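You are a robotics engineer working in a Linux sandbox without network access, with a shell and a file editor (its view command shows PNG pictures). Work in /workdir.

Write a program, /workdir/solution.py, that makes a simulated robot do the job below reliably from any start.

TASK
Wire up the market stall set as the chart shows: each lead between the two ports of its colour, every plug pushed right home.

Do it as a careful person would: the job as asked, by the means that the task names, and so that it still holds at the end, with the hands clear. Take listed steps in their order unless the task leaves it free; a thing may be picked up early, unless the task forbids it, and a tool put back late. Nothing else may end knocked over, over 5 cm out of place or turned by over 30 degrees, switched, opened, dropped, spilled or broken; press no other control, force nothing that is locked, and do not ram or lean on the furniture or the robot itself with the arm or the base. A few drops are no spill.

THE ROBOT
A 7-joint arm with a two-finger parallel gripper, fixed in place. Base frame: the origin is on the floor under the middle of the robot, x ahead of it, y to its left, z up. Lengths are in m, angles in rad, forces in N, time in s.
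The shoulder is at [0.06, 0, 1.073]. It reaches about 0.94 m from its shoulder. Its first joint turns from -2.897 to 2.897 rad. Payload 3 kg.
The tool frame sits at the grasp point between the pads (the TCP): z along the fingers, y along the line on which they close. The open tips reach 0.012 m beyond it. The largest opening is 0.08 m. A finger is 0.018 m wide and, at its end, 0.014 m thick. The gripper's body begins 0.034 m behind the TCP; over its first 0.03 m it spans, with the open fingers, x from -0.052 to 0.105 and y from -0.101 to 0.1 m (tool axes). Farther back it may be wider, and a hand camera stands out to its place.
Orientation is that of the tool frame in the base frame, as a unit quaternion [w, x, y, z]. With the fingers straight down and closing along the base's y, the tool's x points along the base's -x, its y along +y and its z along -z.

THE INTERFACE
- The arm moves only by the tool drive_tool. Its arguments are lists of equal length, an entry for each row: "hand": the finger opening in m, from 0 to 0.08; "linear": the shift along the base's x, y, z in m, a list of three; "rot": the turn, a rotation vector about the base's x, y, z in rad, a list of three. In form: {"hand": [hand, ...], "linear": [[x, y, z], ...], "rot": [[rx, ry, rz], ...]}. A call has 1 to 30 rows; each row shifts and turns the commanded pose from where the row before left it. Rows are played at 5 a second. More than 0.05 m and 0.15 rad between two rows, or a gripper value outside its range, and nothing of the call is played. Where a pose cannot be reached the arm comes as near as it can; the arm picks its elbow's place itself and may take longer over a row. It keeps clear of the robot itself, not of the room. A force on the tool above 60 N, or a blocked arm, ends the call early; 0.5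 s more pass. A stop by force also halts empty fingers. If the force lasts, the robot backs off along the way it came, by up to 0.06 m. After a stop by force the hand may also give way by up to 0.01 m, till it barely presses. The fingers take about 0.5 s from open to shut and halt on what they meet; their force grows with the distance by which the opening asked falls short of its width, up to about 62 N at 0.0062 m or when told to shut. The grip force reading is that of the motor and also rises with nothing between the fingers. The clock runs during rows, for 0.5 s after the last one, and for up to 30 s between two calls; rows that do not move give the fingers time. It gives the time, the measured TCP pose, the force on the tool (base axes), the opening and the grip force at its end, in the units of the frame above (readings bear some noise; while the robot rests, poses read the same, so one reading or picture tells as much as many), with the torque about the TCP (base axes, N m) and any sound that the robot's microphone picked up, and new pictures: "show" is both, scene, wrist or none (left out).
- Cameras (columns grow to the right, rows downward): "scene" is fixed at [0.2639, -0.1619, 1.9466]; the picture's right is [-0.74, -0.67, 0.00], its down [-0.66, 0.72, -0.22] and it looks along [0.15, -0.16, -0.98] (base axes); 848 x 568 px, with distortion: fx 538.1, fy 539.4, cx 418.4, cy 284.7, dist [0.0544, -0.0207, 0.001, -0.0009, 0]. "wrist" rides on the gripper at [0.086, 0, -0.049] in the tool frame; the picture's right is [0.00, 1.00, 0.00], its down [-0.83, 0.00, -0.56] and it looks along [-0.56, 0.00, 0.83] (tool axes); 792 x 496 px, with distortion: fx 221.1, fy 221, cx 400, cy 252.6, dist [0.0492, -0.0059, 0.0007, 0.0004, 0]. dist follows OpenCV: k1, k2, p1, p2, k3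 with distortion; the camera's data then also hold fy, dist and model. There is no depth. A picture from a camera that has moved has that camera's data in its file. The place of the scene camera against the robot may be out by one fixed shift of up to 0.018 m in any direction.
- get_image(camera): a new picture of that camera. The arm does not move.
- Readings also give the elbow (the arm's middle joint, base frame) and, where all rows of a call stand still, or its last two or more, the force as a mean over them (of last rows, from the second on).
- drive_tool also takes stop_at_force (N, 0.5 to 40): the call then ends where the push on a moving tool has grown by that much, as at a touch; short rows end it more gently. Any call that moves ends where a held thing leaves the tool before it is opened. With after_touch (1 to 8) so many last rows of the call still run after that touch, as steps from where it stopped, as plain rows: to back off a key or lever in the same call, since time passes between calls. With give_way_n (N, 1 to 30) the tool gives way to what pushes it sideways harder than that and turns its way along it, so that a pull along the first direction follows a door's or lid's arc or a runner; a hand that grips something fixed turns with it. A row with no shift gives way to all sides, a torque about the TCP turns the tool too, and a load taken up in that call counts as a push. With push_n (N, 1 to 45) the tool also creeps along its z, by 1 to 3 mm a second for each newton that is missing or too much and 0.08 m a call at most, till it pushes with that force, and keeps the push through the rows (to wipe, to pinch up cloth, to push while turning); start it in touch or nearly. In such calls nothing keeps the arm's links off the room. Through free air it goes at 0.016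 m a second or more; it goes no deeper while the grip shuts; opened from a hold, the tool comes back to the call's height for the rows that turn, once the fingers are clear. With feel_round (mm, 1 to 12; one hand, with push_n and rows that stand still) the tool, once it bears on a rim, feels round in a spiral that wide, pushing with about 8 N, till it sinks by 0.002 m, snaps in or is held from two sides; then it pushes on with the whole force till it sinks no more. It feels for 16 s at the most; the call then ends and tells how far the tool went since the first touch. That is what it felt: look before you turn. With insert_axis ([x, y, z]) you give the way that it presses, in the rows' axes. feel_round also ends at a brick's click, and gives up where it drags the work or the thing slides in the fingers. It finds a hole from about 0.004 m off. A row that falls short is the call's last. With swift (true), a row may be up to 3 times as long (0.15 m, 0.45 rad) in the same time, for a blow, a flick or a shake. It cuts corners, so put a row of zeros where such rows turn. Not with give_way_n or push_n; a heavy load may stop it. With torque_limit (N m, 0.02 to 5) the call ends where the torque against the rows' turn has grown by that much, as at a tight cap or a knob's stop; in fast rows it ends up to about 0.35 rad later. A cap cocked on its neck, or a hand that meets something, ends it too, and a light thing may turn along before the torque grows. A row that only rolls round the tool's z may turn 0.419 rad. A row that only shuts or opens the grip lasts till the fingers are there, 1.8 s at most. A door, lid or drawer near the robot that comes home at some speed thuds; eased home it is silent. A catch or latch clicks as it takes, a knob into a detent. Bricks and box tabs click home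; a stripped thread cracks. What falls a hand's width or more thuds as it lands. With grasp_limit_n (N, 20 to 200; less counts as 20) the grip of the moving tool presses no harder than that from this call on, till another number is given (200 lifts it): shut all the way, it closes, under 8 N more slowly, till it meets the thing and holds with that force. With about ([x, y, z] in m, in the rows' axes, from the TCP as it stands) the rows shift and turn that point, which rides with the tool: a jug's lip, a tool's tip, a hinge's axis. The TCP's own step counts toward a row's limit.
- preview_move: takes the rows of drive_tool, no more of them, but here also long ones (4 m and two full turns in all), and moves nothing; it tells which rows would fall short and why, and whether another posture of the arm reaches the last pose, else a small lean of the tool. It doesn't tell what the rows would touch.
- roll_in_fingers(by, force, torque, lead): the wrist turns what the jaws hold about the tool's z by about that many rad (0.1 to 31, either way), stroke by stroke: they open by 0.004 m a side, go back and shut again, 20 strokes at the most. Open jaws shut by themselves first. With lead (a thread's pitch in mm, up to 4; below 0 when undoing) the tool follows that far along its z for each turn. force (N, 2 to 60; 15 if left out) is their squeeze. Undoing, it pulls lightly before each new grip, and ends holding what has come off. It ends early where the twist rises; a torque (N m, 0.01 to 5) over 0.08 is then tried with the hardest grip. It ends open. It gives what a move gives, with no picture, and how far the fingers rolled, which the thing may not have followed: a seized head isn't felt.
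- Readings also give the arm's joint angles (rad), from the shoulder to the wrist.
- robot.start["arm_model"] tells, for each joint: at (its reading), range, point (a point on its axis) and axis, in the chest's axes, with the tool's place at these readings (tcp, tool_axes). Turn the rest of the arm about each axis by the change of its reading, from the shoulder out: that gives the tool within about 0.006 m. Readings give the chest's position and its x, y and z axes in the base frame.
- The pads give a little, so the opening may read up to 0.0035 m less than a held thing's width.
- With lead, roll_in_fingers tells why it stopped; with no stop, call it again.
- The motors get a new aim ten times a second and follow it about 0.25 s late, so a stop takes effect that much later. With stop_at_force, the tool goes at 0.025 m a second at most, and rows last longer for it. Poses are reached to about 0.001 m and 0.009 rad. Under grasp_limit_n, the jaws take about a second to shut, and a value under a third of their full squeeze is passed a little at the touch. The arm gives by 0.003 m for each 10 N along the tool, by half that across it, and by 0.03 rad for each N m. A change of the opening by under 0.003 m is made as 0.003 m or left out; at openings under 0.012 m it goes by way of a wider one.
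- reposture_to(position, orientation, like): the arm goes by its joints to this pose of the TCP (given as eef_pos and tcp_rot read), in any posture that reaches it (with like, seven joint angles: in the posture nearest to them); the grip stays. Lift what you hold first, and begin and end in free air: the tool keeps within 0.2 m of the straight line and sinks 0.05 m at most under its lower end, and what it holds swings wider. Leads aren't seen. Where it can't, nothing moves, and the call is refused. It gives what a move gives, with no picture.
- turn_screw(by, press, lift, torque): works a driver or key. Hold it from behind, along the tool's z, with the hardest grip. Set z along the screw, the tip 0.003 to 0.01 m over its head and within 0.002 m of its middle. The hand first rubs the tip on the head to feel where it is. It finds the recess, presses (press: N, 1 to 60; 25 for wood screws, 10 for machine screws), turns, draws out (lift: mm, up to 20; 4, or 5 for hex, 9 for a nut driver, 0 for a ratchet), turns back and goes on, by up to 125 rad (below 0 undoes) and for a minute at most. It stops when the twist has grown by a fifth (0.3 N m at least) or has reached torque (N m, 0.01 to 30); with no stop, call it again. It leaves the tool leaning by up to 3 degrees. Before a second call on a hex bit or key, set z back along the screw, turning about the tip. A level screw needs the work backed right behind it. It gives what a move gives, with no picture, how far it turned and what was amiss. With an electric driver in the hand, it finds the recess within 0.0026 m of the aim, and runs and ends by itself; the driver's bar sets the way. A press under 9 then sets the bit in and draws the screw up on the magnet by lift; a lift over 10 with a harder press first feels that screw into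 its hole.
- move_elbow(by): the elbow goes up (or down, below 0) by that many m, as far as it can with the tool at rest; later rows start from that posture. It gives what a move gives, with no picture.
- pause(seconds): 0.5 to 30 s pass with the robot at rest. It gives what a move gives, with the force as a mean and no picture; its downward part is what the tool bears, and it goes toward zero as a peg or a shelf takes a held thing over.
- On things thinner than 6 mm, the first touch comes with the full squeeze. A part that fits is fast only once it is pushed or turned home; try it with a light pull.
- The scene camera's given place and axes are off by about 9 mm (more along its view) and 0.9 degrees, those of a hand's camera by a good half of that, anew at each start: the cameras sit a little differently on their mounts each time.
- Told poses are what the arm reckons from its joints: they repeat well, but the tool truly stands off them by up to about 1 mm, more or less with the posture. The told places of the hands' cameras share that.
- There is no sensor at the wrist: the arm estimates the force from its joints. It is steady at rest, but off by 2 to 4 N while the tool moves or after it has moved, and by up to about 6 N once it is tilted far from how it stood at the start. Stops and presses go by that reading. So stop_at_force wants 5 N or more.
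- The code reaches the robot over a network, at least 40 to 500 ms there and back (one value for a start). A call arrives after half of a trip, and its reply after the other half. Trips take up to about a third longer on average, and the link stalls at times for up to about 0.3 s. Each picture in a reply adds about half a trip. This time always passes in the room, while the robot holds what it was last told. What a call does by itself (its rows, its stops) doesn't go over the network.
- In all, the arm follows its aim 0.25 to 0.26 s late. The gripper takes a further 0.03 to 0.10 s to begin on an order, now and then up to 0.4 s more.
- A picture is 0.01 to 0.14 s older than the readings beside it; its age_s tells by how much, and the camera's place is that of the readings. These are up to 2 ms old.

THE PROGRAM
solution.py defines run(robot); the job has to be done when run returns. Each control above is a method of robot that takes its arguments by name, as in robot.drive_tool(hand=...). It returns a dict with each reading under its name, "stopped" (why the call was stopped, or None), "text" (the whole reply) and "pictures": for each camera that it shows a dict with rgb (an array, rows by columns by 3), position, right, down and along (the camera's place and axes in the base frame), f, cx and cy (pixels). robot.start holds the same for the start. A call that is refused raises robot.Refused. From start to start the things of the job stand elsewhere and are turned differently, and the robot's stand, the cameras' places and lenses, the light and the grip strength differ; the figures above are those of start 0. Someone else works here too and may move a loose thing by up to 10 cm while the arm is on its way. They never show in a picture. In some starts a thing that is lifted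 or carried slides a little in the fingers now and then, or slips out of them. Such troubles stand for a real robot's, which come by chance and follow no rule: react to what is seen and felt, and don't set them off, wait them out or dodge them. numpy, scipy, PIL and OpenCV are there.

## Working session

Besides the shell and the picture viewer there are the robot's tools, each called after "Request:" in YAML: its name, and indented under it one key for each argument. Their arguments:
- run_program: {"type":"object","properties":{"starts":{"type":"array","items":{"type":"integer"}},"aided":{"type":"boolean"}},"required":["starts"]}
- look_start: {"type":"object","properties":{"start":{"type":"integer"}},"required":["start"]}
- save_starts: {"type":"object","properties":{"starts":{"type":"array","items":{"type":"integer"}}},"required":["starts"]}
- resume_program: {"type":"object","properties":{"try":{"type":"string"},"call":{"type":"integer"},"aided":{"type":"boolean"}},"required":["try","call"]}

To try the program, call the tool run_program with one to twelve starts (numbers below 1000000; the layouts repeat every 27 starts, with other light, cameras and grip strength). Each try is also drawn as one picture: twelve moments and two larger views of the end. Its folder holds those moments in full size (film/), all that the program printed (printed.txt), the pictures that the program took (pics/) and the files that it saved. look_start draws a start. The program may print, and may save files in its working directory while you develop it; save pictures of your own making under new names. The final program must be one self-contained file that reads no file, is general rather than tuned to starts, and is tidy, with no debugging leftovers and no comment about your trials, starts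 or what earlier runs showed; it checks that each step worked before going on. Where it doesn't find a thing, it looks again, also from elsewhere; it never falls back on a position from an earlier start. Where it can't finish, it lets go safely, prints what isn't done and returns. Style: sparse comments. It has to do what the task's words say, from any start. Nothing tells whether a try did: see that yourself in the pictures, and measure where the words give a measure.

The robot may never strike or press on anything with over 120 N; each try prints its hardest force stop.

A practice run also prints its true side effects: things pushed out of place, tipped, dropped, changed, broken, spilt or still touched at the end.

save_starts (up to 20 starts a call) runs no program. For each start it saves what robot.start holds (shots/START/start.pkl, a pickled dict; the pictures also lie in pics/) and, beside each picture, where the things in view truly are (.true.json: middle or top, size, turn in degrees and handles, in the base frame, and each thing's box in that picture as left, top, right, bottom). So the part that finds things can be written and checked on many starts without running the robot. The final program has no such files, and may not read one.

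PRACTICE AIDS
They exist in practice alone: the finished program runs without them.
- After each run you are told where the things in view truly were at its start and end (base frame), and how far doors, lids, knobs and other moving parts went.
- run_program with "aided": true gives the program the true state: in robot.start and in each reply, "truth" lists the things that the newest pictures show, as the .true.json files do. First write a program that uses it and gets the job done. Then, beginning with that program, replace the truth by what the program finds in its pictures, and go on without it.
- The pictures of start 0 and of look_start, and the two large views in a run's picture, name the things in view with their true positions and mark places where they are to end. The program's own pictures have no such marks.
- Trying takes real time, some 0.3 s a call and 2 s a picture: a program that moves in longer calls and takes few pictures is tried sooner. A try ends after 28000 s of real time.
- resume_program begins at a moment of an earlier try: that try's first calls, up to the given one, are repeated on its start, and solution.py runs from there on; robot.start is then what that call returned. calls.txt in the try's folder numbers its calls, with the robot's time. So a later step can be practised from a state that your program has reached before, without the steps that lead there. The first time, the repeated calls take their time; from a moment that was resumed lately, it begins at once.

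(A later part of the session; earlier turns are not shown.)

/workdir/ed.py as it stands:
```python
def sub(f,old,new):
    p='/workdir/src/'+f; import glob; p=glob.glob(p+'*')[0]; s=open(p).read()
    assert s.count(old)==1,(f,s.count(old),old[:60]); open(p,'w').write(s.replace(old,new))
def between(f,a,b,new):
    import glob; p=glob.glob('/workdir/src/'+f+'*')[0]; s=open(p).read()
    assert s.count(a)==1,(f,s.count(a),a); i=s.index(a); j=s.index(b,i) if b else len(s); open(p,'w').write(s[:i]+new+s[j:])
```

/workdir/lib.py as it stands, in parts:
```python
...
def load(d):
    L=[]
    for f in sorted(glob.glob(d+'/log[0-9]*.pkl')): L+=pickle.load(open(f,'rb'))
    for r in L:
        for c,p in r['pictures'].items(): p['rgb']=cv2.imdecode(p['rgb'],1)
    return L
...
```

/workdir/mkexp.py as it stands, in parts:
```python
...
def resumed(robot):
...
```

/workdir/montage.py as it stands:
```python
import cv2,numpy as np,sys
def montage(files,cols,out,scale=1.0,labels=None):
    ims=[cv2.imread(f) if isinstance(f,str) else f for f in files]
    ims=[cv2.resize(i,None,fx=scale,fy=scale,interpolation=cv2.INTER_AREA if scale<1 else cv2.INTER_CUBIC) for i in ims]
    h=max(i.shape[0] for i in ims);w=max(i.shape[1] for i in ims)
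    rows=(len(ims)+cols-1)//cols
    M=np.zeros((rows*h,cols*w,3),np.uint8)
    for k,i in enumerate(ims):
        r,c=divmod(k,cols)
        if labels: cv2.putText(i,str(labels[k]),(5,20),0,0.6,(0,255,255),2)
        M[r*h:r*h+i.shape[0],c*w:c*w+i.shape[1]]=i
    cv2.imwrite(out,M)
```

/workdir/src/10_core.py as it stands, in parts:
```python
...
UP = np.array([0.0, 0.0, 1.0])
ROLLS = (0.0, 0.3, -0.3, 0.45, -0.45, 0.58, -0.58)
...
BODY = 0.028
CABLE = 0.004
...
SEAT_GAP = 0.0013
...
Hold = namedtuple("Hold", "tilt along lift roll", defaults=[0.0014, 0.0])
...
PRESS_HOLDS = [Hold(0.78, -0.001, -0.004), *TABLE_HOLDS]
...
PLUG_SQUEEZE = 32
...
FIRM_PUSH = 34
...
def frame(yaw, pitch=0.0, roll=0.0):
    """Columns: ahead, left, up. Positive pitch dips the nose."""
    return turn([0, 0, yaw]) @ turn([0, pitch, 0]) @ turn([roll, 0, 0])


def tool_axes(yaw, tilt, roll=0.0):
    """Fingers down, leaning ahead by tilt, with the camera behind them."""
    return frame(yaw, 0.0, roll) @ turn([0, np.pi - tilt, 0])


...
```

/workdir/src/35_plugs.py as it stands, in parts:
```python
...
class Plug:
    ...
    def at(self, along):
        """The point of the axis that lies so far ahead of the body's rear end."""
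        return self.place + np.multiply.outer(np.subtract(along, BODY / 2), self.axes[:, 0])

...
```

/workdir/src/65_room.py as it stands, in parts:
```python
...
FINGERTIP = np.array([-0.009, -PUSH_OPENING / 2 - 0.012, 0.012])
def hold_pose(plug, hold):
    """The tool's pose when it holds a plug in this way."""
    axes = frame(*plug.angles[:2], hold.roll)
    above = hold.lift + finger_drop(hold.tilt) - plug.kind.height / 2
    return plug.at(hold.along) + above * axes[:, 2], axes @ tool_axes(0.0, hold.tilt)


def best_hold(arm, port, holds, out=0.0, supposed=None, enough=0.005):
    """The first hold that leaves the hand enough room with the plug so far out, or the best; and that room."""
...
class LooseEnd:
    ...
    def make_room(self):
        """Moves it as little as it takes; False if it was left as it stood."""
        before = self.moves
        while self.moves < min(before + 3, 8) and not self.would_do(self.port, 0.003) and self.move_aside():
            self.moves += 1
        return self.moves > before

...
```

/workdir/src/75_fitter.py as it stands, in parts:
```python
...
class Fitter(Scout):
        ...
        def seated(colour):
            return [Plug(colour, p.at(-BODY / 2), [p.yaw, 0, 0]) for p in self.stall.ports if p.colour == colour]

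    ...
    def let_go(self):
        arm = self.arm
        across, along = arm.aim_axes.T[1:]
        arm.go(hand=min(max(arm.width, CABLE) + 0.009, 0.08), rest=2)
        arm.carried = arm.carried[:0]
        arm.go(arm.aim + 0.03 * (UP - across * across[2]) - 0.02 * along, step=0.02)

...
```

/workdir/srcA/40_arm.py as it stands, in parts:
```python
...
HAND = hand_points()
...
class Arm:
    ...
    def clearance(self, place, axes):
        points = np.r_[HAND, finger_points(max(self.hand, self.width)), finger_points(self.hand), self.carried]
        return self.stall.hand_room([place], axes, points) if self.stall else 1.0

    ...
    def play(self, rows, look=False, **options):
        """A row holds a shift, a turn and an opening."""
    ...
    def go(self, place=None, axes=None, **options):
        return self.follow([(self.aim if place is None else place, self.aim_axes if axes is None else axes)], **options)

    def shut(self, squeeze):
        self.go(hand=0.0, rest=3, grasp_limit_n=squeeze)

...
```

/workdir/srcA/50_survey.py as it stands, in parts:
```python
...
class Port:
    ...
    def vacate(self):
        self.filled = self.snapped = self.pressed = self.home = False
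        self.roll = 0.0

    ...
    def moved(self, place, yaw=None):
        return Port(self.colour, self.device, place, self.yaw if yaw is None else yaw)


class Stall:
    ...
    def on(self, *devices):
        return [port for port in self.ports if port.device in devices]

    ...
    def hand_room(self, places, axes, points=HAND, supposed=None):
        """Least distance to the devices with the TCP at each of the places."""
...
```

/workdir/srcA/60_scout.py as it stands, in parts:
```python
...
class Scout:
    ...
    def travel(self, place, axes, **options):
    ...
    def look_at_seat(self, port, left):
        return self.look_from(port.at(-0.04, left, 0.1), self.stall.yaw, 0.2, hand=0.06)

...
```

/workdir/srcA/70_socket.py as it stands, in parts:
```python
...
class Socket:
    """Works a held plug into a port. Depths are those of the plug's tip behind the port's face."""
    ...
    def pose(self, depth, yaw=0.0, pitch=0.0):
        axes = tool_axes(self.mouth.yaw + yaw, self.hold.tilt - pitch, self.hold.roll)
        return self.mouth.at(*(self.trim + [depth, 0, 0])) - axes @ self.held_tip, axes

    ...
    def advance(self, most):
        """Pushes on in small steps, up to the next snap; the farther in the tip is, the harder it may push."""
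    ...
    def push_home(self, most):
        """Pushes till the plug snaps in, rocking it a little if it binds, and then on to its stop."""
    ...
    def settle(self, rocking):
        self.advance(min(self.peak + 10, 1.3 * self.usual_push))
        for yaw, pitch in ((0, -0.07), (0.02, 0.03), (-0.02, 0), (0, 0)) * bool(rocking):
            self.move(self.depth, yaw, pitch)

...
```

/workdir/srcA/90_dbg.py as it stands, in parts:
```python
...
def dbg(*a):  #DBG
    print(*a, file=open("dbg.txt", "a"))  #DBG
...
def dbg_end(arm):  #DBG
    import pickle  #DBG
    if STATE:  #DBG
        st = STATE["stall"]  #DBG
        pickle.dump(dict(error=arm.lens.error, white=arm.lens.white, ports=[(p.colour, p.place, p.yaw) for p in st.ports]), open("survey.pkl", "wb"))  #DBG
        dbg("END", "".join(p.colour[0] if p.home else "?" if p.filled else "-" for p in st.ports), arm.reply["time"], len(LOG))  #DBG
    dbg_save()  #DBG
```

```bash
cd /workdir && grep -n "TAP" -B22 -A40 runs/058_start2033/dbg.txt | cut -c1-220; cat src/50_survey.py | sed -n 1,110p
```

```text
228-   #126 t=418.0 [ 0.699  -0.2996  0.784 ] err [-2.5  1.1  0.6] F [-10.3   5.1   4.9] w 0.0112 28.0   
229-      d=12.6 [10.3  0.8  0.8] 9.9 -2.6 -4.6 
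230-   #127 t=418.8 [ 0.7007 -0.2996  0.7839] err [-2.   1.3  0.3] F [-9.7  4.4  2.2] w 0.0112 27.7   
231-      d=13.8 [12.   1.2  0.8] 9.2 -2.0 -1.9 
232-   #128 t=419.6 [ 0.7007 -0.2996  0.784 ] err [-3.2  1.4  0.4] F [-12.4   5.4   2.8] w 0.0112 27.9   
233-      d=15.0 [12.   1.2  0.7] 12.0 -2.6 -2.5 
234-   #129 t=420.6 [ 0.7007 -0.2993  0.7838] err [ 0.6 -0.4  0.2] F [1.9 0.9 0.8] w 0.0112 28.0   
235-      d=11.0 [12.   1.   0.7] -2.8 -0.3 -0.5 
236-   #130 t=421.6 [ 0.7006 -0.2996  0.7838] err [1.  2.3 0.2] F [2.3 5.3 1.4] w 0.0112 27.6   
237-      d=11.0 [11.9  1.1  0.7] -2.5 -4.7 -1.1 
238-   #131 t=422.4 [ 0.7007 -0.2995  0.7839] err [0.8 0.9 0.3] F [1.  4.  0.2] w 0.0112 27.9   
239-      d=11.0 [12.   1.1  0.8] -1.4 -3.3 0.1 
240-   #132 t=423.2 [ 0.7007 -0.2994  0.784 ] err [0.  0.1 0.1] F [-0.2  2.7 -0.3] w 0.0112 28.3   
241-   #133 t=424.4 [ 0.7007 -0.2993  0.784 ] err [-0.   0.2  0.1] F [-0.55  2.09 -0.77] w 0.0202 0.2   
242-   #134 t=426.0 [ 0.6867 -0.3205  0.8189] err [-0.1  0.2 -0.3] F [0.5 2.4 0.4] w 0.0202 0.2   
243-   #135 t=435.9 [ 0.6458 -0.2284  0.8762] err [-0.7  0.3 -0.6] F [-1.95 -0.28  0.11] w 0.0602 0.1 P  
244-   #136 t=442.5 [ 0.6771 -0.3522  0.8764] err [-0.5  0.2 -0.4] F [-1.23  2.48 -0.51] w 0.0602 0.1 P  
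245-  seat red 4.6 m1.00 1.00 [-4.6  0.  -0.3]
246-   #137 t=448.9 [ 0.6602 -0.3037  0.8025] err [-0.4  0.6  0.1] F [0.09 2.22 0.46] w 0.0221 0.2 P  
247-   #138 t=450.9 [ 0.6815 -0.2933  0.7804] err [ 0.2  0.3 -0.6] F [-1.8  2.5  0.3] w 0.0221 0.1   
248-   #139 t=452.4 [ 0.6814 -0.2933  0.7804] err [ 0.1  0.3 -0.6] F [-1.67  2.46  0.19] w 0.0083 0.1   
249-   #140 t=453.9 [ 0.6566 -0.2894  0.7808] err [-0.1  0.  -0.2] F [0.8 1.9 0.2] w 0.0083 0.1   
250:  TAP
251-   #142 t=456.5 [ 0.6564 -0.2894  0.7808] err [-0.3 -0.  -0.2] F [-0.11  3.53 -0.91] w 0.0173 0.1   
252-   #143 t=457.8 [ 0.6423 -0.3103  0.8163] err [-0.3  0.1  0. ] F [-0.8  3.1 -0.7] w 0.0173 0.1   
253-   #144 t=463.3 [ 0.6442 -0.2271  0.8763] err [ 0.6 -0.3 -0.5] F [-0.55 -0.13  0.23] w 0.0602 0.0 P  
254-   #145 t=470.0 [ 0.6832 -0.3507  0.8761] err [-0.2  0.6 -0.7] F [-2.6   1.83 -1.07] w 0.0602 0.0 P  
255-  seat red 1.8 m0.98 1.00 [-1.8  1.  -0.6]
256-   #146 t=476.1 [ 0.6995 -0.3104  0.8052] err [ 0.2  0.2 -0.4] F [0.16 1.54 0.88] w 0.0223 0.0 P  
257-   #147 t=477.8 [ 0.7055 -0.298   0.7852] err [ 0.  -0.   0.1] F [-0.8  1.9  0. ] w 0.0223 0.0   
258-   #148 t=479.6 [ 0.7052 -0.2981  0.785 ] err [-0.3 -0.1 -0.1] F [-0.98 -0.47  0.35] w 0.0112 29.5   
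259-   #149 t=480.8 [ 0.7044 -0.2975  0.7841] err [-0.2 -0.2  0.6] F [0.2 1.1 1.7] w 0.0112 30.1   
260-      d=8.2 [ 8.  -0.   0.6] -0.9 -1.8 -1.4 
261-   #150 t=482.4 [ 0.7053 -0.2999  0.7863] err [ 0.   0.4 -0.3] F [0.5 0.8 0.2] w 0.0112 29.5   
262-      d=8.2 [ 8.2  0.4 -0.2] -1.2 -1.5 0.1 
263-   #151 t=483.7 [ 0.705  -0.2983  0.7857] err [-0.1 -0.2 -0. ] F [ 0.   0.1 -0.7] w 0.0112 29.8   
264-      d=8.2 [8.2 0.1 0.2] -0.9 -0.7 1.0 
265-   #152 t=484.5 [ 0.705  -0.2987  0.7858] err [-0.   0.2  0.1] F [ 0.8 -0.7  0.7] w 0.0112 29.6   
266-      d=8.2 [8.2 0.4 0.3] -1.8 -0.1 -0.4 
267-   #153 t=485.3 [ 0.705  -0.2987  0.7859] err [0.  0.  0.1] F [ 0.8 -0.5  0.5] w 0.0112 29.7   
268-   #154 t=486.7 [ 0.705  -0.2987  0.7858] err [-0. -0. -0.] F [0.62 0.11 0.5 ] w 0.0202 0.1   
269-   #155 t=487.9 [ 0.6904 -0.3193  0.821 ] err [-0.2  0.3 -0.1] F [ 0.7  2.6 -2.4] w 0.0202 0.0   
270-   #156 t=498.0 [ 0.646  -0.2258  0.8764] err [-0.4 -0.  -0.4] F [-2.36  0.38 -1.11] w 0.0602 0.0 P  
271-   #157 t=504.7 [ 0.6844 -0.3498  0.8765] err [-0.4  0.3 -0.3] F [-0.77  1.44 -1.14] w 0.0602 0.1 P  
272-  seat red 1.6 m0.98 1.00 [-1.5  0.6 -0.1]
273-   #158 t=510.5 [ 0.6995 -0.311   0.8054] err [ 0.  -0.1 -0.7] F [0.54 0.03 0.44] w 0.0221 0.2 P  
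274-   #159 t=512.1 [ 0.7059 -0.2983  0.786 ] err [ 0.1 -0.2  0.1] F [ 0.4  0.7 -0.6] w 0.0221 0.1   
275-   #160 t=513.9 [ 0.7055 -0.2986  0.7858] err [-0.3 -0.5 -0.1] F [ 0.1  -0.8  -1.02] w 0.0111 29.6   
276-   #161 t=515.2 [ 0.7048 -0.2975  0.7842] err [-0.2 -0.   0.2] F [0.  1.5 3.4] w 0.0111 30.2   
277-      d=8.5 [8.2 0.2 0.2] 0.5 -2.2 -4.4 
278-   #162 t=516.8 [ 0.7053 -0.2997  0.7868] err [-0.4  0.7 -0.3] F [-0.9  5.   2.2] w 0.0111 29.8   
279-      d=8.5 [ 8.   0.7 -0.2] 2.0 -5.5 -3.2 
280-   #163 t=518.0 [ 0.7052 -0.298   0.7861] err [-0.3  0.3 -0.1] F [ 0.7  0.8 -0.3] w 0.0111 30.0   
281-      d=8.5 [8.1 0.6 0. ] -0.3 -1.7 -0.7 
282-   #164 t=518.8 [ 0.7053 -0.2988  0.786 ] err [-0.2  0.2 -0.2] F [-0.2 -0.1 -0.9] w 0.0111 29.3   
283-      d=8.5 [ 8.2  0.4 -0.2] 0.4 -0.6 -0.1 
284-   #165 t=519.6 [ 0.7053 -0.2988  0.786 ] err [0. 0. 0.] F [-0.5  0.4 -0.9] w 0.0111 29.9   
285-   #166 t=520.8 [ 0.7053 -0.2988  0.786 ] err [-0.  0. -0.] F [-0.33  0.4  -0.98] w 0.0201 0.1   
286-   #167 t=522.0 [ 0.6906 -0.3205  0.8215] err [-0.3 -0.8  0.2] F [0.  3.1 0.6] w 0.0201 0.0   
287-   #168 t=532.1 [ 0.6463 -0.2257  0.8758] err [-0.1  0.1 -1. ] F [-1.78  0.09  0.34] w 0.06 0.2 P  
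288-   #169 t=539.0 [ 0.6843 -0.3501  0.8762] err [-0.5 -0.  -0.6] F [-0.17  1.7  -1.35] w 0.06 0.0 P  
289-  seat red 2.3 m0.98 1.00 [-1.8  1.   0.1]
290-== green 0 t=539
# ---------------------------------------------------------------- stall

# boxes in the frame of a device's first port: ahead, left, up
BODIES = {
    "drawer": [((0.0, -0.07, -0.04), (0.28, 0.15, 0.055))],
    "printer": [((0.0, -0.096, -0.04), (0.18, 0.036, 0.17))],
    "till": [((0.0, -0.181, -0.04), (0.18, 0.061, 0.22))],
    "reader": [((0.0, -0.046, -0.04), (0.15, 0.046, 0.08))],
    "modem": [((0.0, -0.09, -0.04), (0.05, 0.03, 0.073)), ((0.034, -0.079, 0.07), (0.042, 0.019, 0.126)),
              ((0.01, -0.112, -0.04), (0.04, 0.05, -0.035))],
    "battery": [((0.0, -0.123, -0.04), (0.2, 0.037, 0.09))],
}
SEATED_PLUG = ((-0.045, -0.009, -0.008), (0.0, 0.009, 0.008))
HANDLE = np.array([0.13, -0.043, 0.118])


class Port:
    def __init__(self, colour, device, place=None, yaw=0.0):
        self.colour, self.device, self.place, self.yaw = colour, device, place, yaw
        self.vacate()

    def vacate(self):
        self.filled = self.snapped = self.pressed = self.home = False
        self.roll = 0.0

    @property
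    def allowed_gap(self):
        """The more surely a plug was felt to be home, the less weight has a small gap in the pictures."""
        return SEAT_GAP * (3 if self.snapped and self.pressed else 1)

    @property
    def axes(self):
        return frame(self.yaw)

    def at(self, ahead, left=0.0, up=0.0):
        return self.place + self.axes @ [ahead, left, up]

    def local(self, points):
        return (points - self.place) @ self.axes

    def moved(self, place, yaw=None):
        return Port(self.colour, self.device, place, self.yaw if yaw is None else yaw)


class Stall:
    """The row of devices. Its frame lies on the table, under the faces of those that are screwed down."""

    def __init__(self, inner_places):
        self.ports = [Port(colour, device) for device, colours in CHART.items() for colour in colours]
        for port, place in zip(self.ports[1:], inner_places):
            port.place = place
        middle, self.yaw = row_frame(np.array([port.place for port in self.on(*SCREWED_DOWN)]))
        till_yaw = row_frame(np.array([port.place for port in self.on("till")]))[1]
        for port in self.ports:
            port.yaw = till_yaw if port.device == "till" else self.yaw
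        self.origin, self.axes = middle - PORT_HEIGHT * UP, frame(self.yaw)
        self.level, self.slippery = self.origin[2], set()

    def on(self, *devices):
        return [port for port in self.ports if port.device in devices]

    def free(self, colour):
        return [port for port in self.ports if port.colour == colour and not port.filled]

    def at(self, ahead, left, up):
        return self.origin + self.axes @ [ahead, left, up]

    def local(self, points):
        return (points - self.origin) @ self.axes

    def is_plausible(self):
        steps = [np.linalg.norm(a.place - b.place) for a, b in zip(self.ports, self.ports[1:]) if a.device == b.device]
        return (np.allclose(steps, PORT_PITCH, atol=0.005)
                and all(abs(self.local(port.place)[0]) < 0.004 for port in self.on(*SCREWED_DOWN)))

    def put(self, port, place, yaw):
        """Notes a port's new pose; the other ports of its device go along."""
        before, after = port.moved(port.place), port.moved(place, yaw)
        for mate in self.on(port.device):
            mate.place, mate.yaw = place if mate is port else after.at(*before.local(mate.place)), yaw

    def boxes(self, supposed=None):
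        """What stands in the hand's way, each with the port that fixes it. One device may be supposed elsewhere."""
        yield from ((port, SEATED_PLUG) for port in self.ports if port.filled)
        for device, boxes in BODIES.items():
            port = supposed if supposed and supposed.device == device else self.on(device)[0]
            if port.place is not None:
                yield from ((port, box) for box in boxes)

    def clearance(self, points, supposed=None):
        return min(box_gap(port.local(points), box) for port, box in self.boxes(supposed))

    def hand_room(self, places, axes, points=HAND, supposed=None):
        """Least distance to the devices with the TCP at each of the places."""
        places, gaps = np.array(places)[:, None], [0.05]
        for port, box in self.boxes(supposed):
            if box_gap(port.local(places - 0.08 * axes[:, 2]), box) < 0.18:
                corners = port.place + lattice(*zip(*box)) @ port.axes.T
                gaps += [box_gap(port.local(places + points @ axes.T), box), box_gap((corners - places) @ axes, HAND_BODY)]
        return min(gaps)


def find_row(arm):
    """The table's rough level, and the middle and heading of the row of leads."""
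    first = arm.picture()
    height = arm.place[2]
    out = bearing(arm.place - arm.shoulder)
    for azimuth in (None, 0.0, 0.7, -0.7):
        if azimuth is not None:
            out = azimuth
```

```bash
cd /workdir && cat t33.py; ls runs/058_start2033 runs/058_start2033/film; cat src/90_dbg.py
```

```text
from lib import *
# true gap of each plug after its snap, fixed devices against the survey, loose ones against the device's middle
MID={'drawer':0.14,'till':0.09,'battery':0.1}
for d in sorted(sum((glob.glob('runs/%s*'%p) for p in sys.argv[1:]),[])):
    L=[]
    for f in sorted(glob.glob(d+'/log[0-9]*.pkl')): L+=pickle.load(open(f,'rb'))
    S=pickle.load(open(d+'/survey.pkl','rb')); st=Stall(np.array([p[1] for p in S['ports'][1:-1]]))
    for i in (0,-1): st.ports[i].place,st.ports[i].yaw=S['ports'][i][1:]
    o=[]
    for k,p in enumerate(st.ports):
        g=[]
        for r in L[::-1]:
            t=true_seat(r,p)
            if not t: continue
            if p.device in MID:
                dev=[x for x in truths(r) if p.device in x['name']]
                if dev: g.append((np.array(dev[0]['centre'])-t[1]['centre'])@heading(np.radians(dev[0]['yaw']+90) if p.device!='till' else p.yaw)-MID[p.device]-(0.038-KINDS[p.colour].nose)/2)
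            else: g.append(-t[0][0])
            if g: break
        o.append('%s%d:%4.1f'%(p.colour[0],k,g[0]*1e3 if g else np.nan))
    print(d[5:].ljust(12),*o)
runs/058_start2033:
calls.txt
dbg.txt
film
film.png
log00.pkl
log01.pkl
log02.pkl
log03.pkl
log04.pkl
log05.pkl
log06.pkl
log07.pkl
log08.pkl
pics
printed.txt
solution.py
survey.pkl

runs/058_start2033/film:
00_0s.png
01_26s.png
02_116s.png
03_155s.png
04_213s.png
05_313s.png
06_405s.png
07_590s.png
08_745s.png
09_925s.png
10_1310s.png
11_1429s.png
LOG = []  #DBG
def dbg(*a):  #DBG
    print(*a, file=open("dbg.txt", "a"))  #DBG
def dbg_move(a, wp, options):  #DBG
    r = a.reply  #DBG
    dbg("   #%d t=%.1f" % (len(LOG) - 1, r["time"]), np.round(a.place, 4), "err", np.round((a.place - wp[-1][0]) * 1e3, 1), "F", a.force, "w", a.width, r["grip_force"], "P" if a.view else "", r["stopped"] or "", {k: v for k, v in r.items() if k not in LOG[0] and k not in ("mean force", "truth") and "joints allow" not in k and "stop" not in k} or "")  #DBG
def dbg_save():  #DBG
    import pickle  #DBG
    out = []  #DBG
    for r in LOG:  #DBG
        r = dict(r)  #DBG
        r["pictures"] = {c: dict(p, rgb=cv2.imencode(".png", p["rgb"])[1]) for c, p in (r.get("pictures") or {}).items()}  #DBG
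        out.append(r)  #DBG
    for i in range(0, len(out), 50):  #DBG
        pickle.dump(out[i:i + 50], open("log%02d.pkl" % (i // 50), "wb"))  #DBG
STATE = {}  #DBG
def dbg_start(arm):  #DBG
    np.set_printoptions(suppress=True, linewidth=200)  #DBG
def dbg_end(arm):  #DBG
    import pickle  #DBG
    if STATE:  #DBG
        st = STATE["stall"]  #DBG
        pickle.dump(dict(error=arm.lens.error, white=arm.lens.white, ports=[(p.colour, p.place, p.yaw) for p in st.ports]), open("survey.pkl", "wb"))  #DBG
        dbg("END", "".join(p.colour[0] if p.home else "?" if p.filled else "-" for p in st.ports), arm.reply["time"], len(LOG))  #DBG
    dbg_save()  #DBG
```

```bash
cd /workdir && cat ed.py build.sh && python - <<'E'
from lib import *
L=[]
for f in sorted(glob.glob('runs/058_start2033/log[0-9]*.pkl')): L+=pickle.load(open(f,'rb'))
print({k:v for k,v in L[141].items() if k in('heard','stopped','text')})
E
sed -n 135,146p runs/058_start2033/calls.txt | cut -c1-200; grep -n "seat orange" runs/058_start2032/dbg.txt | head -3; grep -n "seat orange" -B8 -m1 runs/058_start2032/dbg.txt | cut -c1-200; sed -n 78,92p runs/058_start2032/calls.txt | cut -c1-160; cat mkexp.py
```

```text
def sub(f,old,new):
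    p='/workdir/src/'+f; import glob; p=glob.glob(p+'*')[0]; s=open(p).read()
    assert s.count(old)==1,(f,s.count(old),old[:60]); open(p,'w').write(s.replace(old,new))
def between(f,a,b,new):
    import glob; p=glob.glob('/workdir/src/'+f+'*')[0]; s=open(p).read()
    assert s.count(a)==1,(f,s.count(a),a); i=s.index(a); j=s.index(b,i) if b else len(s); open(p,'w').write(s[:i]+new+s[j:])
cd /workdir; if [ "$1" = clean ]; then cat src/*.py | grep -v '#DBG' | sed -e :a -e '/^\n*$/{$d;N;ba' -e '}' > solution.py; else cat src/*.py > solution.py; fi; python -m pyflakes solution.py 2>/dev/null; python -c "import solution"; wc -l solution.py
{'stopped': None, 'text': "time: 455.1\neef_pos: [0.6564, -0.2895, 0.7808]\ntcp_rot: [0.282, 0.153, 0.913, 0.252]\nwrist_force: [0.0, 3.5, -0.9]\nwrist_torque: [0.01, 0.01, -0.11]\ngripper_width: 0.0083\ngrip_force: 0.1\njoint angles: [-1.614, 1.436, 1.08, 1.861, -0.908, 0.4, 0.01]\nelbow: [0.1189, -0.3209, 1.0769]\njoints allow a turn about the tool's z of: [3.316, -3.665]\nchest position: [-0.0001, -0.0, 1.073]\nchest axes: [[1.0, 0.0, 0.0], [0.0, 1.0, 0.0], [0.0, 0.0, 1.0]]\nheard: snap", 'heard': 'snap'}
135 420.6 s drive_tool
136 421.6 s drive_tool
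137 422.4 s drive_tool
138 423.2 s drive_tool
139 424.4 s drive_tool
140 426.0 s drive_tool
141 435.9 s drive_tool
142 442.5 s drive_tool
143 448.9 s drive_tool
144 450.9 s drive_tool
145 452.4 s drive_tool
146 453.9 s drive_tool
105:  seat orange -0.2 m1.00 1.00 [ 0.2  0.4 -0.2]
142:  seat orange 7.4 m1.00 1.00 [-6.6 -0.5  1.4]
155:  seat orange 6.0 m1.00 1.00 [-5.  -0.5  0.6]
97-push d 10 0.0 -50 3 14
98-   #62 t=266.5 [0.8675 0.1779 0.8004] err [-0.2  0.1  0.1] F [ 2.3 -1.   0.1] w 0.0298 0.1   
99-   #63 t=267.9 [0.8812 0.1694 0.8008] err [-0.2 -0.1  0.5] F [ 1.4 -0.5 -1.3] w 0.0298 0.0   
100-   #64 t=270.3 [0.8854 0.165  0.8013] err [-4.4  5.4  1.1] F [-14.1   7.    1.8] w 0.0294 0.0   
101-   #65 t=271.6 [0.8855 0.1648 0.8014] err [-8.1  9.8  1.4] F [-25.2  13.7   1.8] w 0.0289 0.0   
102-   #66 t=273.4 [0.8723 0.1725 0.8014] err [-0.4 -0.1  0. ] F [ 1.4 -0.9 -0.7] w 0.0298 0.0   
103-   #67 t=278.2 [0.8483 0.213  0.8728] err [-0.2 -0.1  0.2] F [0.01 0.57 0.18] w 0.0598 0.1 P  
104-   #68 t=282.5 [0.8447 0.1406 0.8724] err [-0.3 -0.1 -0.2] F [0.55 1.15 0.04] w 0.0598 0.0 P  
105:  seat orange -0.2 m1.00 1.00 [ 0.2  0.4 -0.2]
78 309.4 s drive_tool
79 310.3 s drive_tool
80 311.3 s drive_tool
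81 312.1 s drive_tool
82 312.8 s drive_tool
83 313.6 s drive_tool
84 314.3 s drive_tool
85 315.3 s drive_tool
86 316.0 s drive_tool
87 316.8 s drive_tool
88 318.1 s drive_tool
89 319.9 s drive_tool
90 323.9 s drive_tool
91 329.6 s drive_tool
92 335.6 s drive_tool
# mkexp.py RUNDIR EXPFILE : solution.py = src + survey literal + experiment
import sys,pickle,glob,numpy as np
S=pickle.load(open(sys.argv[1]+'/survey.pkl','rb'))
src=''.join(open(f).read() for f in sorted(glob.glob('src/*.py')))
src+='''
def resumed(robot):
    arm=Arm(robot); dbg_start(arm)
    arm.lens.error=np.array(%r); arm.lens.white=np.array(%r)
    P=%r
    stall=Stall(np.array([p[0] for p in P[1:-1]]))
    for i in (0,-1): stall.ports[i].place,stall.ports[i].yaw=np.array(P[i][0]),P[i][1]
    STATE.update(stall=stall,arm=arm); arm.stall=stall
    if robot.start["grip_force"]>10: arm.hand=0.0
    return arm,stall
'''%(S['error'].tolist(),S['white'].tolist(),[(p[1].tolist(),float(p[2])) for p in S['ports']])
open('solution.py','w').write(src+open(sys.argv[2]).read())
```

```bash
cd /workdir && cp -r src src_058 && python - <<'E'
from ed import *
between('75','    def press(self, port, plug, most):','    def make_room(self, port, margin):','''    def drive_in(self, port, socket, most):
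        socket.advance(socket.usual_push)
        if self.arm.snapped or not port.snapped:
            port.snapped = socket.push_home(most)
        else:
            socket.settle(rocking=True)
        port.pressed = socket.peak > 8
        self.arm.go(self.arm.place)

    def press(self, port, plug, hold, most):
        """Takes a plug that stands out of its port and presses it in."""
        arm = self.arm
        place, axes = hold_pose(plug, hold)
        above = place + 0.025 * frame(port.yaw, 0, hold.roll)[:, 2] - 0.004 * port.axes[:, 0]
        if min(arm.clearance(place, axes), arm.clearance(above, axes)) > -0.001:
            if self.travel(above, axes, hand=plug.kind.width + 0.01, look=True):
                arm.go(place + (arm.aim - arm.place), axes, step=0.005, stop_at_force=10)
                arm.shut(PLUG_SQUEEZE)
            if abs(arm.width - plug.kind.width) < 0.003:
                self.drive_in(port, Socket(arm, port, (plug.tip - arm.place) @ arm.axes, hold), most)
                port.roll = hold.roll
            self.let_go()

    def behind(self, port, plug, enough):
        """The hand's lean and pose with its fingertips at the plug's back, and how far it has room to go on."""
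        def room(tilt, roll):
            axes = tool_axes(port.yaw, tilt, roll)
            place = plug.at(0) - axes @ (FINGERTIP * [1, 0, 1])
            rise = max(self.stall.level + 0.003 - place[2] - (HAND @ axes[2]).min(), 0)
            place = place + rise * UP
            free = [way for way in np.arange(0, 0.022, 0.002) if rise < 0.004
                    and self.stall.hand_room([place + way * port.axes[:, 0]], axes, supposed=port.moved(None)) > 0]
            return Hold(tilt, 0.0, roll=roll), place, axes, min(max(free, default=0), enough)

        return max((room(tilt, roll) for roll in ROLLS for tilt in (0.66, 0.55, 0.78)), key=lambda pose: pose[3])

    def tap(self, port, place, room):
        """A device that slides off under a steady push is too slow to get away from a light tap."""
        arm, inward = self.arm, port.axes[:, 0]
        arm.go(place - 0.03 * inward, step=0.008)
        arm.sounds = ""
        for way in np.minimum([0.05, 0.057, 0.064], 0.037 + 1.35 * room):
            dbg("  TAP")  #DBG
            done = arm.play(np.round([[*(share * way * inward), 0, 0, 0, arm.hand] for share in (1, -1, 0)], 4), swift=True)
            port.pressed, port.snapped = port.snapped, port.snapped or arm.snapped
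            if port.snapped or not done:
                break

    def prod(self, port, plug, gap, most):
        """Pushes on a plug's back with a fingertip on each side of its cable; False if there is no room for that."""
        arm, inward = self.arm, port.axes[:, 0]
        slides_off = port.device in self.stall.slippery
        hold, place, axes, room = self.behind(port, plug, 0.02 if slides_off else gap + 0.005)
        if room < (0.011 if slides_off else gap):
            return False
        dbg("  PROD %.2f %.2f %.0f" % (hold.tilt, hold.roll, room * 1e3))  #DBG
        if (self.travel(place - 0.008 * inward - 0.03 * axes[:, 2], axes, hand=0.022, look=True)
                and arm.go(place - 0.005 * inward, step=0.005, stop_at_force=10)):
            arm.go(hand=2 * CABLE, rest=2)
            if slides_off:
                self.tap(port, place, room)
            else:
                self.drive_in(port, Socket(arm, port, (plug.tip - place) @ axes, hold), most)
        self.let_go()
        return True

    def check(self, port):
        """Looks closely at a port, and presses home a plug that stands out of it."""
        for most in (FIRM_PUSH, FIRM_PUSH, 1.3 * FIRM_PUSH, None):
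            plug, gap = self.seated(port, [self.look_at_seat(port, left) for left in (0.06, -0.06)])
            if plug is None:
                return port.vacate()
            port.filled, port.home = True, gap < port.allowed_gap and (port.snapped or not most)
            if port.home or not most:
                return None
            if not self.make_room(port, 0.0):
                port.filled = False
                hold, room = best_hold(self.arm, port, PRESS_HOLDS)
                awkward = room < 0 or port.device in self.stall.slippery and gap > SEAT_GAP
                if not (awkward and self.prod(port, plug, gap, most)):
                    self.press(port, plug, hold, most)
                port.filled = True

''')
E
grep -n "def \|class " src/35_plugs.py; sed -n 1,45p src/35_plugs.py; grep -n "kind.nose" src/*.py
```

```text
10:class Plug:
13:    def __init__(self, colour, place, angles, size=None):
20:    def at(self, along):
24:    def corners(self, grown=0.0):
27:    def gap(self, points):
30:    def is_at(self, other):
33:    def tail(self, grown=0.0):
37:def fill_hull(image, points, value):
41:def outline(view, plug, covers):
60:def fit_plug(plug, views, slack, covers=()):
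62:    def posed(x):
65:    def misfit(x):
88:def fit_seated(port, views):
100:def seek_port(port, views):
114:def spot_plugs(view, ground):
159:def overlaps(view, ground):
161:    def pieces(mask, bridge=0):
172:def trace_cable(view, plug, level):
190:def lead_layers(view, colour, own):
CORNERS = lattice(*[(-0.5, 0.5)] * 3)
# doubt in a plug's place (along its own axes) and in its angles
FLAT = (0.01, 0.01, 0.0005, 0.3, 0.02, 0.02)
LYING = (0.01, 0.01, 0.002, 0.3, 0.06, 0.06)
HELD = (0.0005, 0.002, 0.003, 0.002, 0.01, 0.06)
SEATED = (0.005, 0.002, 0.001, 0.03, 0.02, 0.05)
PRINTED = (0.005, 0.002, 0.0005, 0.03, 0.001, 0.001)


class Plug:
    """A plug's body, or another box of its colour: its middle, and its yaw, pitch and roll."""

    def __init__(self, colour, place, angles, size=None):
        self.colour, self.kind = colour, KINDS[colour]
        self.place, self.angles = np.array(place, float), np.array(angles, float)
        self.yaw, self.axes = self.angles[0], frame(*angles)
        self.size = np.array([BODY, self.kind.width, self.kind.height]) if size is None else size
        self.match = 0.0

    def at(self, along):
        """The point of the axis that lies so far ahead of the body's rear end."""
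        return self.place + np.multiply.outer(np.subtract(along, BODY / 2), self.axes[:, 0])

    def corners(self, grown=0.0):
        return self.place + (CORNERS * (self.size + 2 * grown)) @ self.axes.T

    def gap(self, points):
        return box_gap((points - self.place) @ self.axes, (-self.size / 2, self.size / 2 + [self.kind.nose, 0, 0]))

    def is_at(self, other):
        return self.gap(other.place[None]) < 0.004

    def tail(self, grown=0.0):
        return self.at(-0.008) + (CORNERS * (np.array([0.016, 0.005, 0.004]) + 2 * grown)) @ self.axes.T


def fill_hull(image, points, value):
    cv2.fillConvexPoly(image, cv2.convexHull(np.int32(np.round(points * 16))), value, shift=4)


def outline(view, plug, covers):
    """Points of the silhouette that no cover hides, as weights on the corners, and the outward normals there."""
    uv = view.project(plug.corners())
    hull = cv2.convexHull(np.float32(uv), returnPoints=False).ravel()
    weights, normals = [], []
src/35_plugs.py:28:        return box_gap((points - self.place) @ self.axes, (-self.size / 2, self.size / 2 + [self.kind.nose, 0, 0]))
src/75_fitter.py:104:        tip = BODY / 2 + plug.kind.nose
src/75_fitter.py:249:            place = port.at(-BODY / 2 - kind.nose - 0.025, left, 0.036) - axes @ held
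src/75_fitter.py:417:        arm.carried = (np.r_[taken.corners(), [taken.at(BODY + plug.kind.nose)]] - arm.place) @ arm.axes
```

```bash
cd /workdir && python - <<'E'
from ed import *
sub('35','''    def corners(self, grown=0.0):''','''    @property
    def tip(self):
        return self.at(BODY + self.kind.nose)

    def corners(self, grown=0.0):''')
sub('75','[taken.at(BODY + plug.kind.nose)]','[taken.tip]')
E
cat > exp_a.py <<'E'
def run(robot):
    arm,stall=resumed(robot)
    f=Fitter(arm,stall)
    try:
        for p in stall.ports[:2]: p.filled=True
        stall.ports[0].home=True
        f.check(stall.ports[1])
    finally:
        dbg_end(arm)
E
python mkexp.py runs/058_start2032 exp_a.py; grep -n "t=329\|t=323\|t=319" runs/058_start2032/dbg.txt | cut -c1-150
```

```text
139:   #86 t=319.9 [0.8427 0.0826 0.828 ] err [-0.6 -0.   0.1] F [ 0.1 -0.3 -0.4] w 0.0233 0.1   
140:   #87 t=323.9 [0.8587 0.1279 0.8712] err [ 0.2 -0.1 -0.2] F [ 1.16 -2.08 -0.46] w 0.0604 0.0 P  
141:   #88 t=329.6 [0.7924 0.0441 0.8717] err [-0.7 -0.   0.3] F [ 0.58 -0.78  0.29] w 0.0604 0.0 P  
```

Request:
resume_program:
  try: "058_start2032"
  call: 89
  aided: true

```text
start 2032: the program ran to its end; ended at 360 s after 19 calls; force stops 0; side effects: none; picture: runs/059_start2032/film.png
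truly, at the start (base frame, m): orange lead middle [0.672, 0.229, 0.734]; orange plug middle [0.805, 0.24, 0.738], turned -105.0 degrees; orange plug middle [0.77, 0.158, 0.738], turned -101.0 degrees; blue lead middle [0.638, 0.146, 0.735]; blue plug middle [0.756, 0.1, 0.735], turned -131.0 degrees; blue plug middle [0.697, 0.037, 0.736], turned -131.0 degrees; green lead middle [0.595, 0.078, 0.733]; green plug middle [0.678, -0.017, 0.735], turned -159.0 degrees; green plug middle [0.598, -0.048, 0.735], turned -159.0 degrees; yellow lead middle [0.421, -0.127, 0.733]; yellow plug middle [0.539, -0.173, 0.738], turned -131.0 degrees; yellow plug middle [0.484, -0.239, 0.738], turned -134.0 degrees; red lead middle [0.402, -0.15, 0.734]; red plug middle [0.513, -0.206, 0.736], turned -134.0 degrees; red plug middle [0.453, -0.268, 0.736], turned -137.0 degrees
truly, at the end (base frame, m): orange lead middle [0.791, 0.183, 0.749]; orange plug middle [0.906, 0.186, 0.77], turned -122.0 degrees; orange plug middle [0.875, 0.06, 0.77], turned -126.0 degrees; blue lead middle [0.675, 0.168, 0.734]; blue plug middle [0.769, 0.093, 0.735], turned -157.0 degrees; blue plug middle [0.699, 0.04, 0.735], turned -146.0 degrees; green lead middle [0.595, 0.078, 0.733]; green plug middle [0.678, -0.017, 0.735], turned -159.0 degrees; green plug middle [0.598, -0.048, 0.735], turned -159.0 degrees; yellow lead middle [0.421, -0.127, 0.733]; yellow plug middle [0.539, -0.173, 0.738], turned -131.0 degrees; yellow plug middle [0.484, -0.239, 0.738], turned -134.0 degrees; red lead middle [0.402, -0.15, 0.734]; red plug middle [0.513, -0.206, 0.736], turned -134.0 degrees; red plug middle [0.453, -0.268, 0.736], turned -137.0 degrees; stall till middle [0.824, -0.192, 0.859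], turned -125.0 degrees
```

```bash
cd /workdir && cat runs/059_start2032/dbg.txt | cut -c1-170; python t33.py 059
cat > exp_a.py <<'E'
def run(robot):
    arm,stall=resumed(robot)
    f=Fitter(arm,stall)
    try:
        for p in stall.ports[-2:]: p.filled=True
        stall.slippery.add('battery')
        f.check(stall.ports[-1])
    finally:
        dbg_end(arm)
E
python mkexp.py runs/058_start2033 exp_a.py
```

```text
   #1 t=324.0 [0.859  0.1281 0.8714] err [ 0.5  0.1 -0. ] F [ 1.16 -2.07 -0.47] w 0.0604 0.1 P  
   #2 t=329.7 [0.794  0.0444 0.8716] err [0.9 0.3 0.2] F [ 0.63 -0.62 -0.07] w 0.0604 0.1 P  
  seat orange 7.3 m1.00 1.00 [-6.2 -0.4  0.9]
  PROD 0.78 0.00 12
   #3 t=335.7 [0.8215 0.0979 0.7963] err [0.7 0.  0.3] F [ 1.56 -0.05 -0.25] w 0.0223 0.0 P  
   #4 t=337.7 [0.841  0.0844 0.7749] err [0.4 0.3 0.2] F [ 1.  -0.6 -0.6] w 0.0223 0.1   
   #5 t=339.0 [0.8409 0.0844 0.7748] err [0.3 0.3 0.1] F [ 0.92 -0.64 -0.64] w 0.0087 0.1   
   #6 t=339.9 [0.8428 0.0834 0.7741] err [ 0.5 -0.1  0.2] F [ 0.8 -0.8 -0.5] w 0.0087 0.0   
      d=3.6 [ 4.  -0.   0.2] 0.0 0.2 -0.1 
   #7 t=340.7 [0.8445 0.0832 0.774 ] err [0.  1.2 0.1] F [-1.4  0.7 -0.6] w 0.0087 0.1   
      d=6.2 [ 5.5  0.8 -0.1] 2.7 0.2 -0.0 
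   #8 t=341.4 [0.8456 0.0825 0.7738] err [-1.   1.9 -0.1] F [-3.5  2.  -1.1] w 0.0088 0.3   
      d=8.8 [ 6.8  1.  -0.3] 5.1 0.4 0.5 
   #9 t=342.2 [0.8467 0.0825 0.7729] err [-2.   3.4 -1. ] F [-8.   4.  -0.6] w 0.0088 0.5   
      d=11.4 [ 7.7  1.5 -1.3] 10.0 1.3 -0.0 
   #10 t=342.9 [0.8479 0.0818 0.7735] err [-3.   4.2 -0.4] F [-9.5  5.4 -1.2] w 0.0088 0.8   
      d=14.0 [ 9.1  1.7 -0.7] 12.0 1.0 0.6 
   #11 t=343.7 [0.8505 0.0802 0.7733] err [-2.5  4.1 -0.6] F [-9.6  5.3 -1.1] w 0.0092 1.1   {'heard': 'snap'}
      d=16.6 [12.2  1.7 -1. ] 12.0 1.2 0.5 snap
   #12 t=344.4 [0.851  0.0796 0.7729] err [-4.1  5.  -1. ] F [-14.8   7.9   0.1] w 0.0092 1.4   
      d=19.2 [12.9  1.6 -1.2] 17.8 2.0 -0.7 
   #13 t=345.2 [0.8511 0.0796 0.7729] err [-5.1  5.7 -1. ] F [-19.3   8.4   0.4] w 0.0092 1.3   
      d=20.5 [13.   1.5 -1.2] 21.8 4.2 -1.0 
   #14 t=345.9 [0.8511 0.0796 0.7729] err [-6.   6.5 -1. ] F [-21.5   9.7   0.6] w 0.0092 1.3   
      d=21.7 [13.   1.5 -1.2] 24.3 4.4 -1.2 
   #15 t=346.9 [0.8509 0.0797 0.7729] err [-0.2  0.1  0. ] F [-4.7  1.1  0.4] w 0.0092 1.0   
   #16 t=348.6 [0.8506 0.0797 0.7731] err [-0.5  0.1  0.2] F [0.54 0.35 0.4 ] w 0.0179 0.1   
   #17 t=349.8 [0.8404 0.0877 0.8177] err [0.8 0.  0.6] F [ 1.2 -1.1 -1.3] w 0.0179 0.0   
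   #18 t=354.1 [0.8594 0.1286 0.8716] err [0.9 0.6 0.2] F [ 0.47 -1.06  0.07] w 0.0597 0.1 P  
   #19 t=359.7 [0.7935 0.0448 0.8713] err [ 0.4  0.7 -0.1] F [1.06 0.52 0.3 ] w 0.0597 0.1 P  
  seat orange 0.3 m1.00 1.00 [ 1.  -0.3 -0.3]
END oo-------- 359.7 20
059_start2032 o0: 1.5 o1:-0.5 b2: nan b3: nan g4: nan y5: nan g6: nan y7: nan r8: nan r9: nan
```

Request:
resume_program:
  try: "058_start2033"
  call: 140
  aided: true

```text
start 2033: the program ran to its end; ended at 527 s after 29 calls; force stops 0; side effects: none; picture: runs/060_start2033/film.png
truly, at the start (base frame, m): orange lead middle [0.405, 0.346, 0.738]; orange plug middle [0.514, 0.412, 0.744], turned -79.0 degrees; orange plug middle [0.532, 0.328, 0.744], turned -79.0 degrees; blue lead middle [0.507, 0.326, 0.742]; blue plug middle [0.636, 0.36, 0.741], turned -112.0 degrees; blue plug middle [0.603, 0.28, 0.741], turned -112.0 degrees; green lead middle [0.445, 0.108, 0.739]; green plug middle [0.555, 0.169, 0.741], turned -81.0 degrees; green plug middle [0.569, 0.084, 0.741], turned -81.0 degrees; yellow lead middle [0.413, -0.041, 0.739]; yellow plug middle [0.523, 0.032, 0.744], turned -71.0 degrees; yellow plug middle [0.534, -0.052, 0.744], turned -73.0 degrees; red lead middle [0.458, -0.167, 0.739]; red plug middle [0.585, -0.181, 0.742], turned -119.0 degrees; red plug middle [0.544, -0.258, 0.742], turned -117.0 degrees
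truly, at the end (base frame, m): orange lead middle [0.618, 0.476, 0.754]; orange plug middle [0.742, 0.526, 0.776], turned -102.0 degrees; orange plug middle [0.723, 0.387, 0.776], turned -96.0 degrees; blue lead middle [0.506, 0.329, 0.742]; blue plug middle [0.636, 0.36, 0.741], turned -112.0 degrees; blue plug middle [0.603, 0.28, 0.741], turned -112.0 degrees; green lead middle [0.445, 0.108, 0.739]; green plug middle [0.555, 0.169, 0.741], turned -81.0 degrees; green plug middle [0.569, 0.084, 0.741], turned -81.0 degrees; yellow lead middle [0.413, -0.041, 0.739]; yellow plug middle [0.523, 0.032, 0.744], turned -71.0 degrees; yellow plug middle [0.534, -0.052, 0.744], turned -73.0 degrees; red lead middle [0.586, -0.246, 0.755]; red plug middle [0.662, -0.19, 0.776], turned -96.0 degrees; red plug middle [0.734, -0.293, 0.776], turned -101.0 degrees; battery pack middle [0.836, -0.357, 0.82], turned -103.0 degrees
```

```bash
cd /workdir && cat runs/060_start2033/dbg.txt | cut -c1-170; python t33.py 060; sh build.sh
```

```text
   #1 t=436.0 [ 0.6462 -0.2258  0.8766] err [-0.2 -0.  -0.2] F [-1.54  0.06  0.  ] w 0.0602 0.1 P  
   #2 t=442.6 [ 0.6846 -0.3503  0.8766] err [-0.2 -0.2 -0.2] F [-1.01  1.74  0.  ] w 0.0602 0.1 P  
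  seat red 4.4 m1.00 1.00 [-4.4 -0.3 -1. ]
  PROD 0.55 0.58 20
   #3 t=449.2 [ 0.6607 -0.3044  0.8018] err [-0.2 -0.5  0.1] F [0.26 2.79 0.15] w 0.0221 0.1 P  
   #4 t=451.2 [ 0.6818 -0.2939  0.7805] err [ 0.  -0.6  0.2] F [-1.1  0.4  0.7] w 0.0221 0.1   
   #5 t=452.8 [ 0.6818 -0.2938  0.7808] err [-0.  -0.5  0.5] F [-0.39  1.39  0.29] w 0.0083 0.1   
   #6 t=454.4 [ 0.6569 -0.2893  0.78  ] err [-0.3 -0.3 -0.3] F [-1.5  1.6 -1. ] w 0.0083 0.1   
  TAP
   #8 t=456.8 [ 0.6571 -0.2893  0.7802] err [-0.1 -0.3 -0.1] F [-0.48  2.19  0.41] w 0.0173 0.1   
   #9 t=458.0 [ 0.6429 -0.3095  0.8153] err [ 0.   0.4 -0.3] F [-0.4  3.1 -1.5] w 0.0173 0.1   
   #10 t=463.5 [ 0.6443 -0.2271  0.8767] err [ 0.  -0.6 -0.1] F [-1.88 -0.26 -1.1 ] w 0.0602 0.1 P  
   #11 t=470.2 [ 0.6826 -0.3509  0.8764] err [-0.5 -0.  -0.4] F [-2.55  0.85  0.04] w 0.0602 0.1 P  
  seat red 4.6 m0.82 0.99 [-4.6 -0.1 -0.2]
  PROD 0.55 0.58 20
   #12 t=476.6 [ 0.6668 -0.3022  0.8024] err [-0.1 -0.2 -0.2] F [-0.88  3.05  2.1 ] w 0.0223 0.0 P  
   #13 t=478.7 [ 0.6879 -0.2918  0.7808] err [ 0.   0.  -0.4] F [-0.4  2.8  0.5] w 0.0223 0.0   
   #14 t=480.1 [ 0.6878 -0.2918  0.7809] err [-0.1  0.  -0.3] F [-0.36  2.65  0.49] w 0.0088 0.0   
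   #15 t=482.1 [ 0.6628 -0.2871  0.7809] err [-0.5 -0.  -0.3] F [ 0.9  2.1 -0.2] w 0.0088 0.1   
  TAP
   #17 t=484.6 [ 0.6629 -0.2874  0.7812] err [-0.4 -0.3  0. ] F [0.57 2.84 0.01] w 0.0179 0.0   
   #18 t=485.9 [ 0.6485 -0.3081  0.8168] err [-0.2 -0.3  0.3] F [ 0.6  3.  -0.2] w 0.0179 0.1   
   #19 t=491.6 [ 0.6414 -0.2251  0.8768] err [-0.2 -0.6  0. ] F [ 0.52 -1.96 -1.26] w 0.0605 0.0 P  
   #20 t=498.6 [ 0.6883 -0.3492  0.8764] err [-0.1  0.3 -0.4] F [-0.7   0.76 -1.21] w 0.0605 0.1 P  
  seat red 3.9 m0.90 1.00 [-3.9  0.4 -0.2]
  PROD 0.55 0.58 20
   #21 t=505.2 [ 0.6697 -0.301   0.8026] err [ 0.1 -0.2  0. ] F [-0.63  0.96  0.16] w 0.0224 0.1 P  
   #22 t=507.3 [ 0.6901 -0.2911  0.7812] err [-0.6 -0.4  0. ] F [-1.4  1.9  0.8] w 0.0224 0.0   
   #23 t=508.7 [ 0.6909 -0.2912  0.7813] err [ 0.2 -0.5  0.1] F [-0.87  1.91  1.18] w 0.009 0.0   
   #24 t=510.7 [ 0.6663 -0.2865  0.7813] err [ 0.1 -0.7  0.1] F [ 1.5  0.5 -1.2] w 0.0092 0.0   
  TAP
   #26 t=513.2 [ 0.666  -0.2862  0.7811] err [-0.2 -0.4 -0.1] F [-0.07  0.19 -0.92] w 0.018 0.1   
   #27 t=514.4 [ 0.6513 -0.3065  0.8165] err [-0.1 -0.1  0. ] F [ 1.1  2.1 -1.2] w 0.018 0.1   
   #28 t=520.3 [ 0.6437 -0.2249  0.877 ] err [-0.5 -0.7  0.2] F [-1.18 -0.68 -1.14] w 0.0598 0.0 P  
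   #29 t=527.1 [ 0.6898 -0.3494  0.8766] err [-0.1 -0.3 -0.2] F [-1.18  0.79  0.43] w 0.0598 0.1 P  
  seat red 3.2 m0.91 0.99 [-3.2 -0.2 -0.1]
END --------?r 527.1 30
060_start2033 o0: nan o1: 1.0 b2: nan b3: nan g4: nan y5: nan g6: nan y7: nan r8: 0.6 r9:-0.2
2069 solution.py
```

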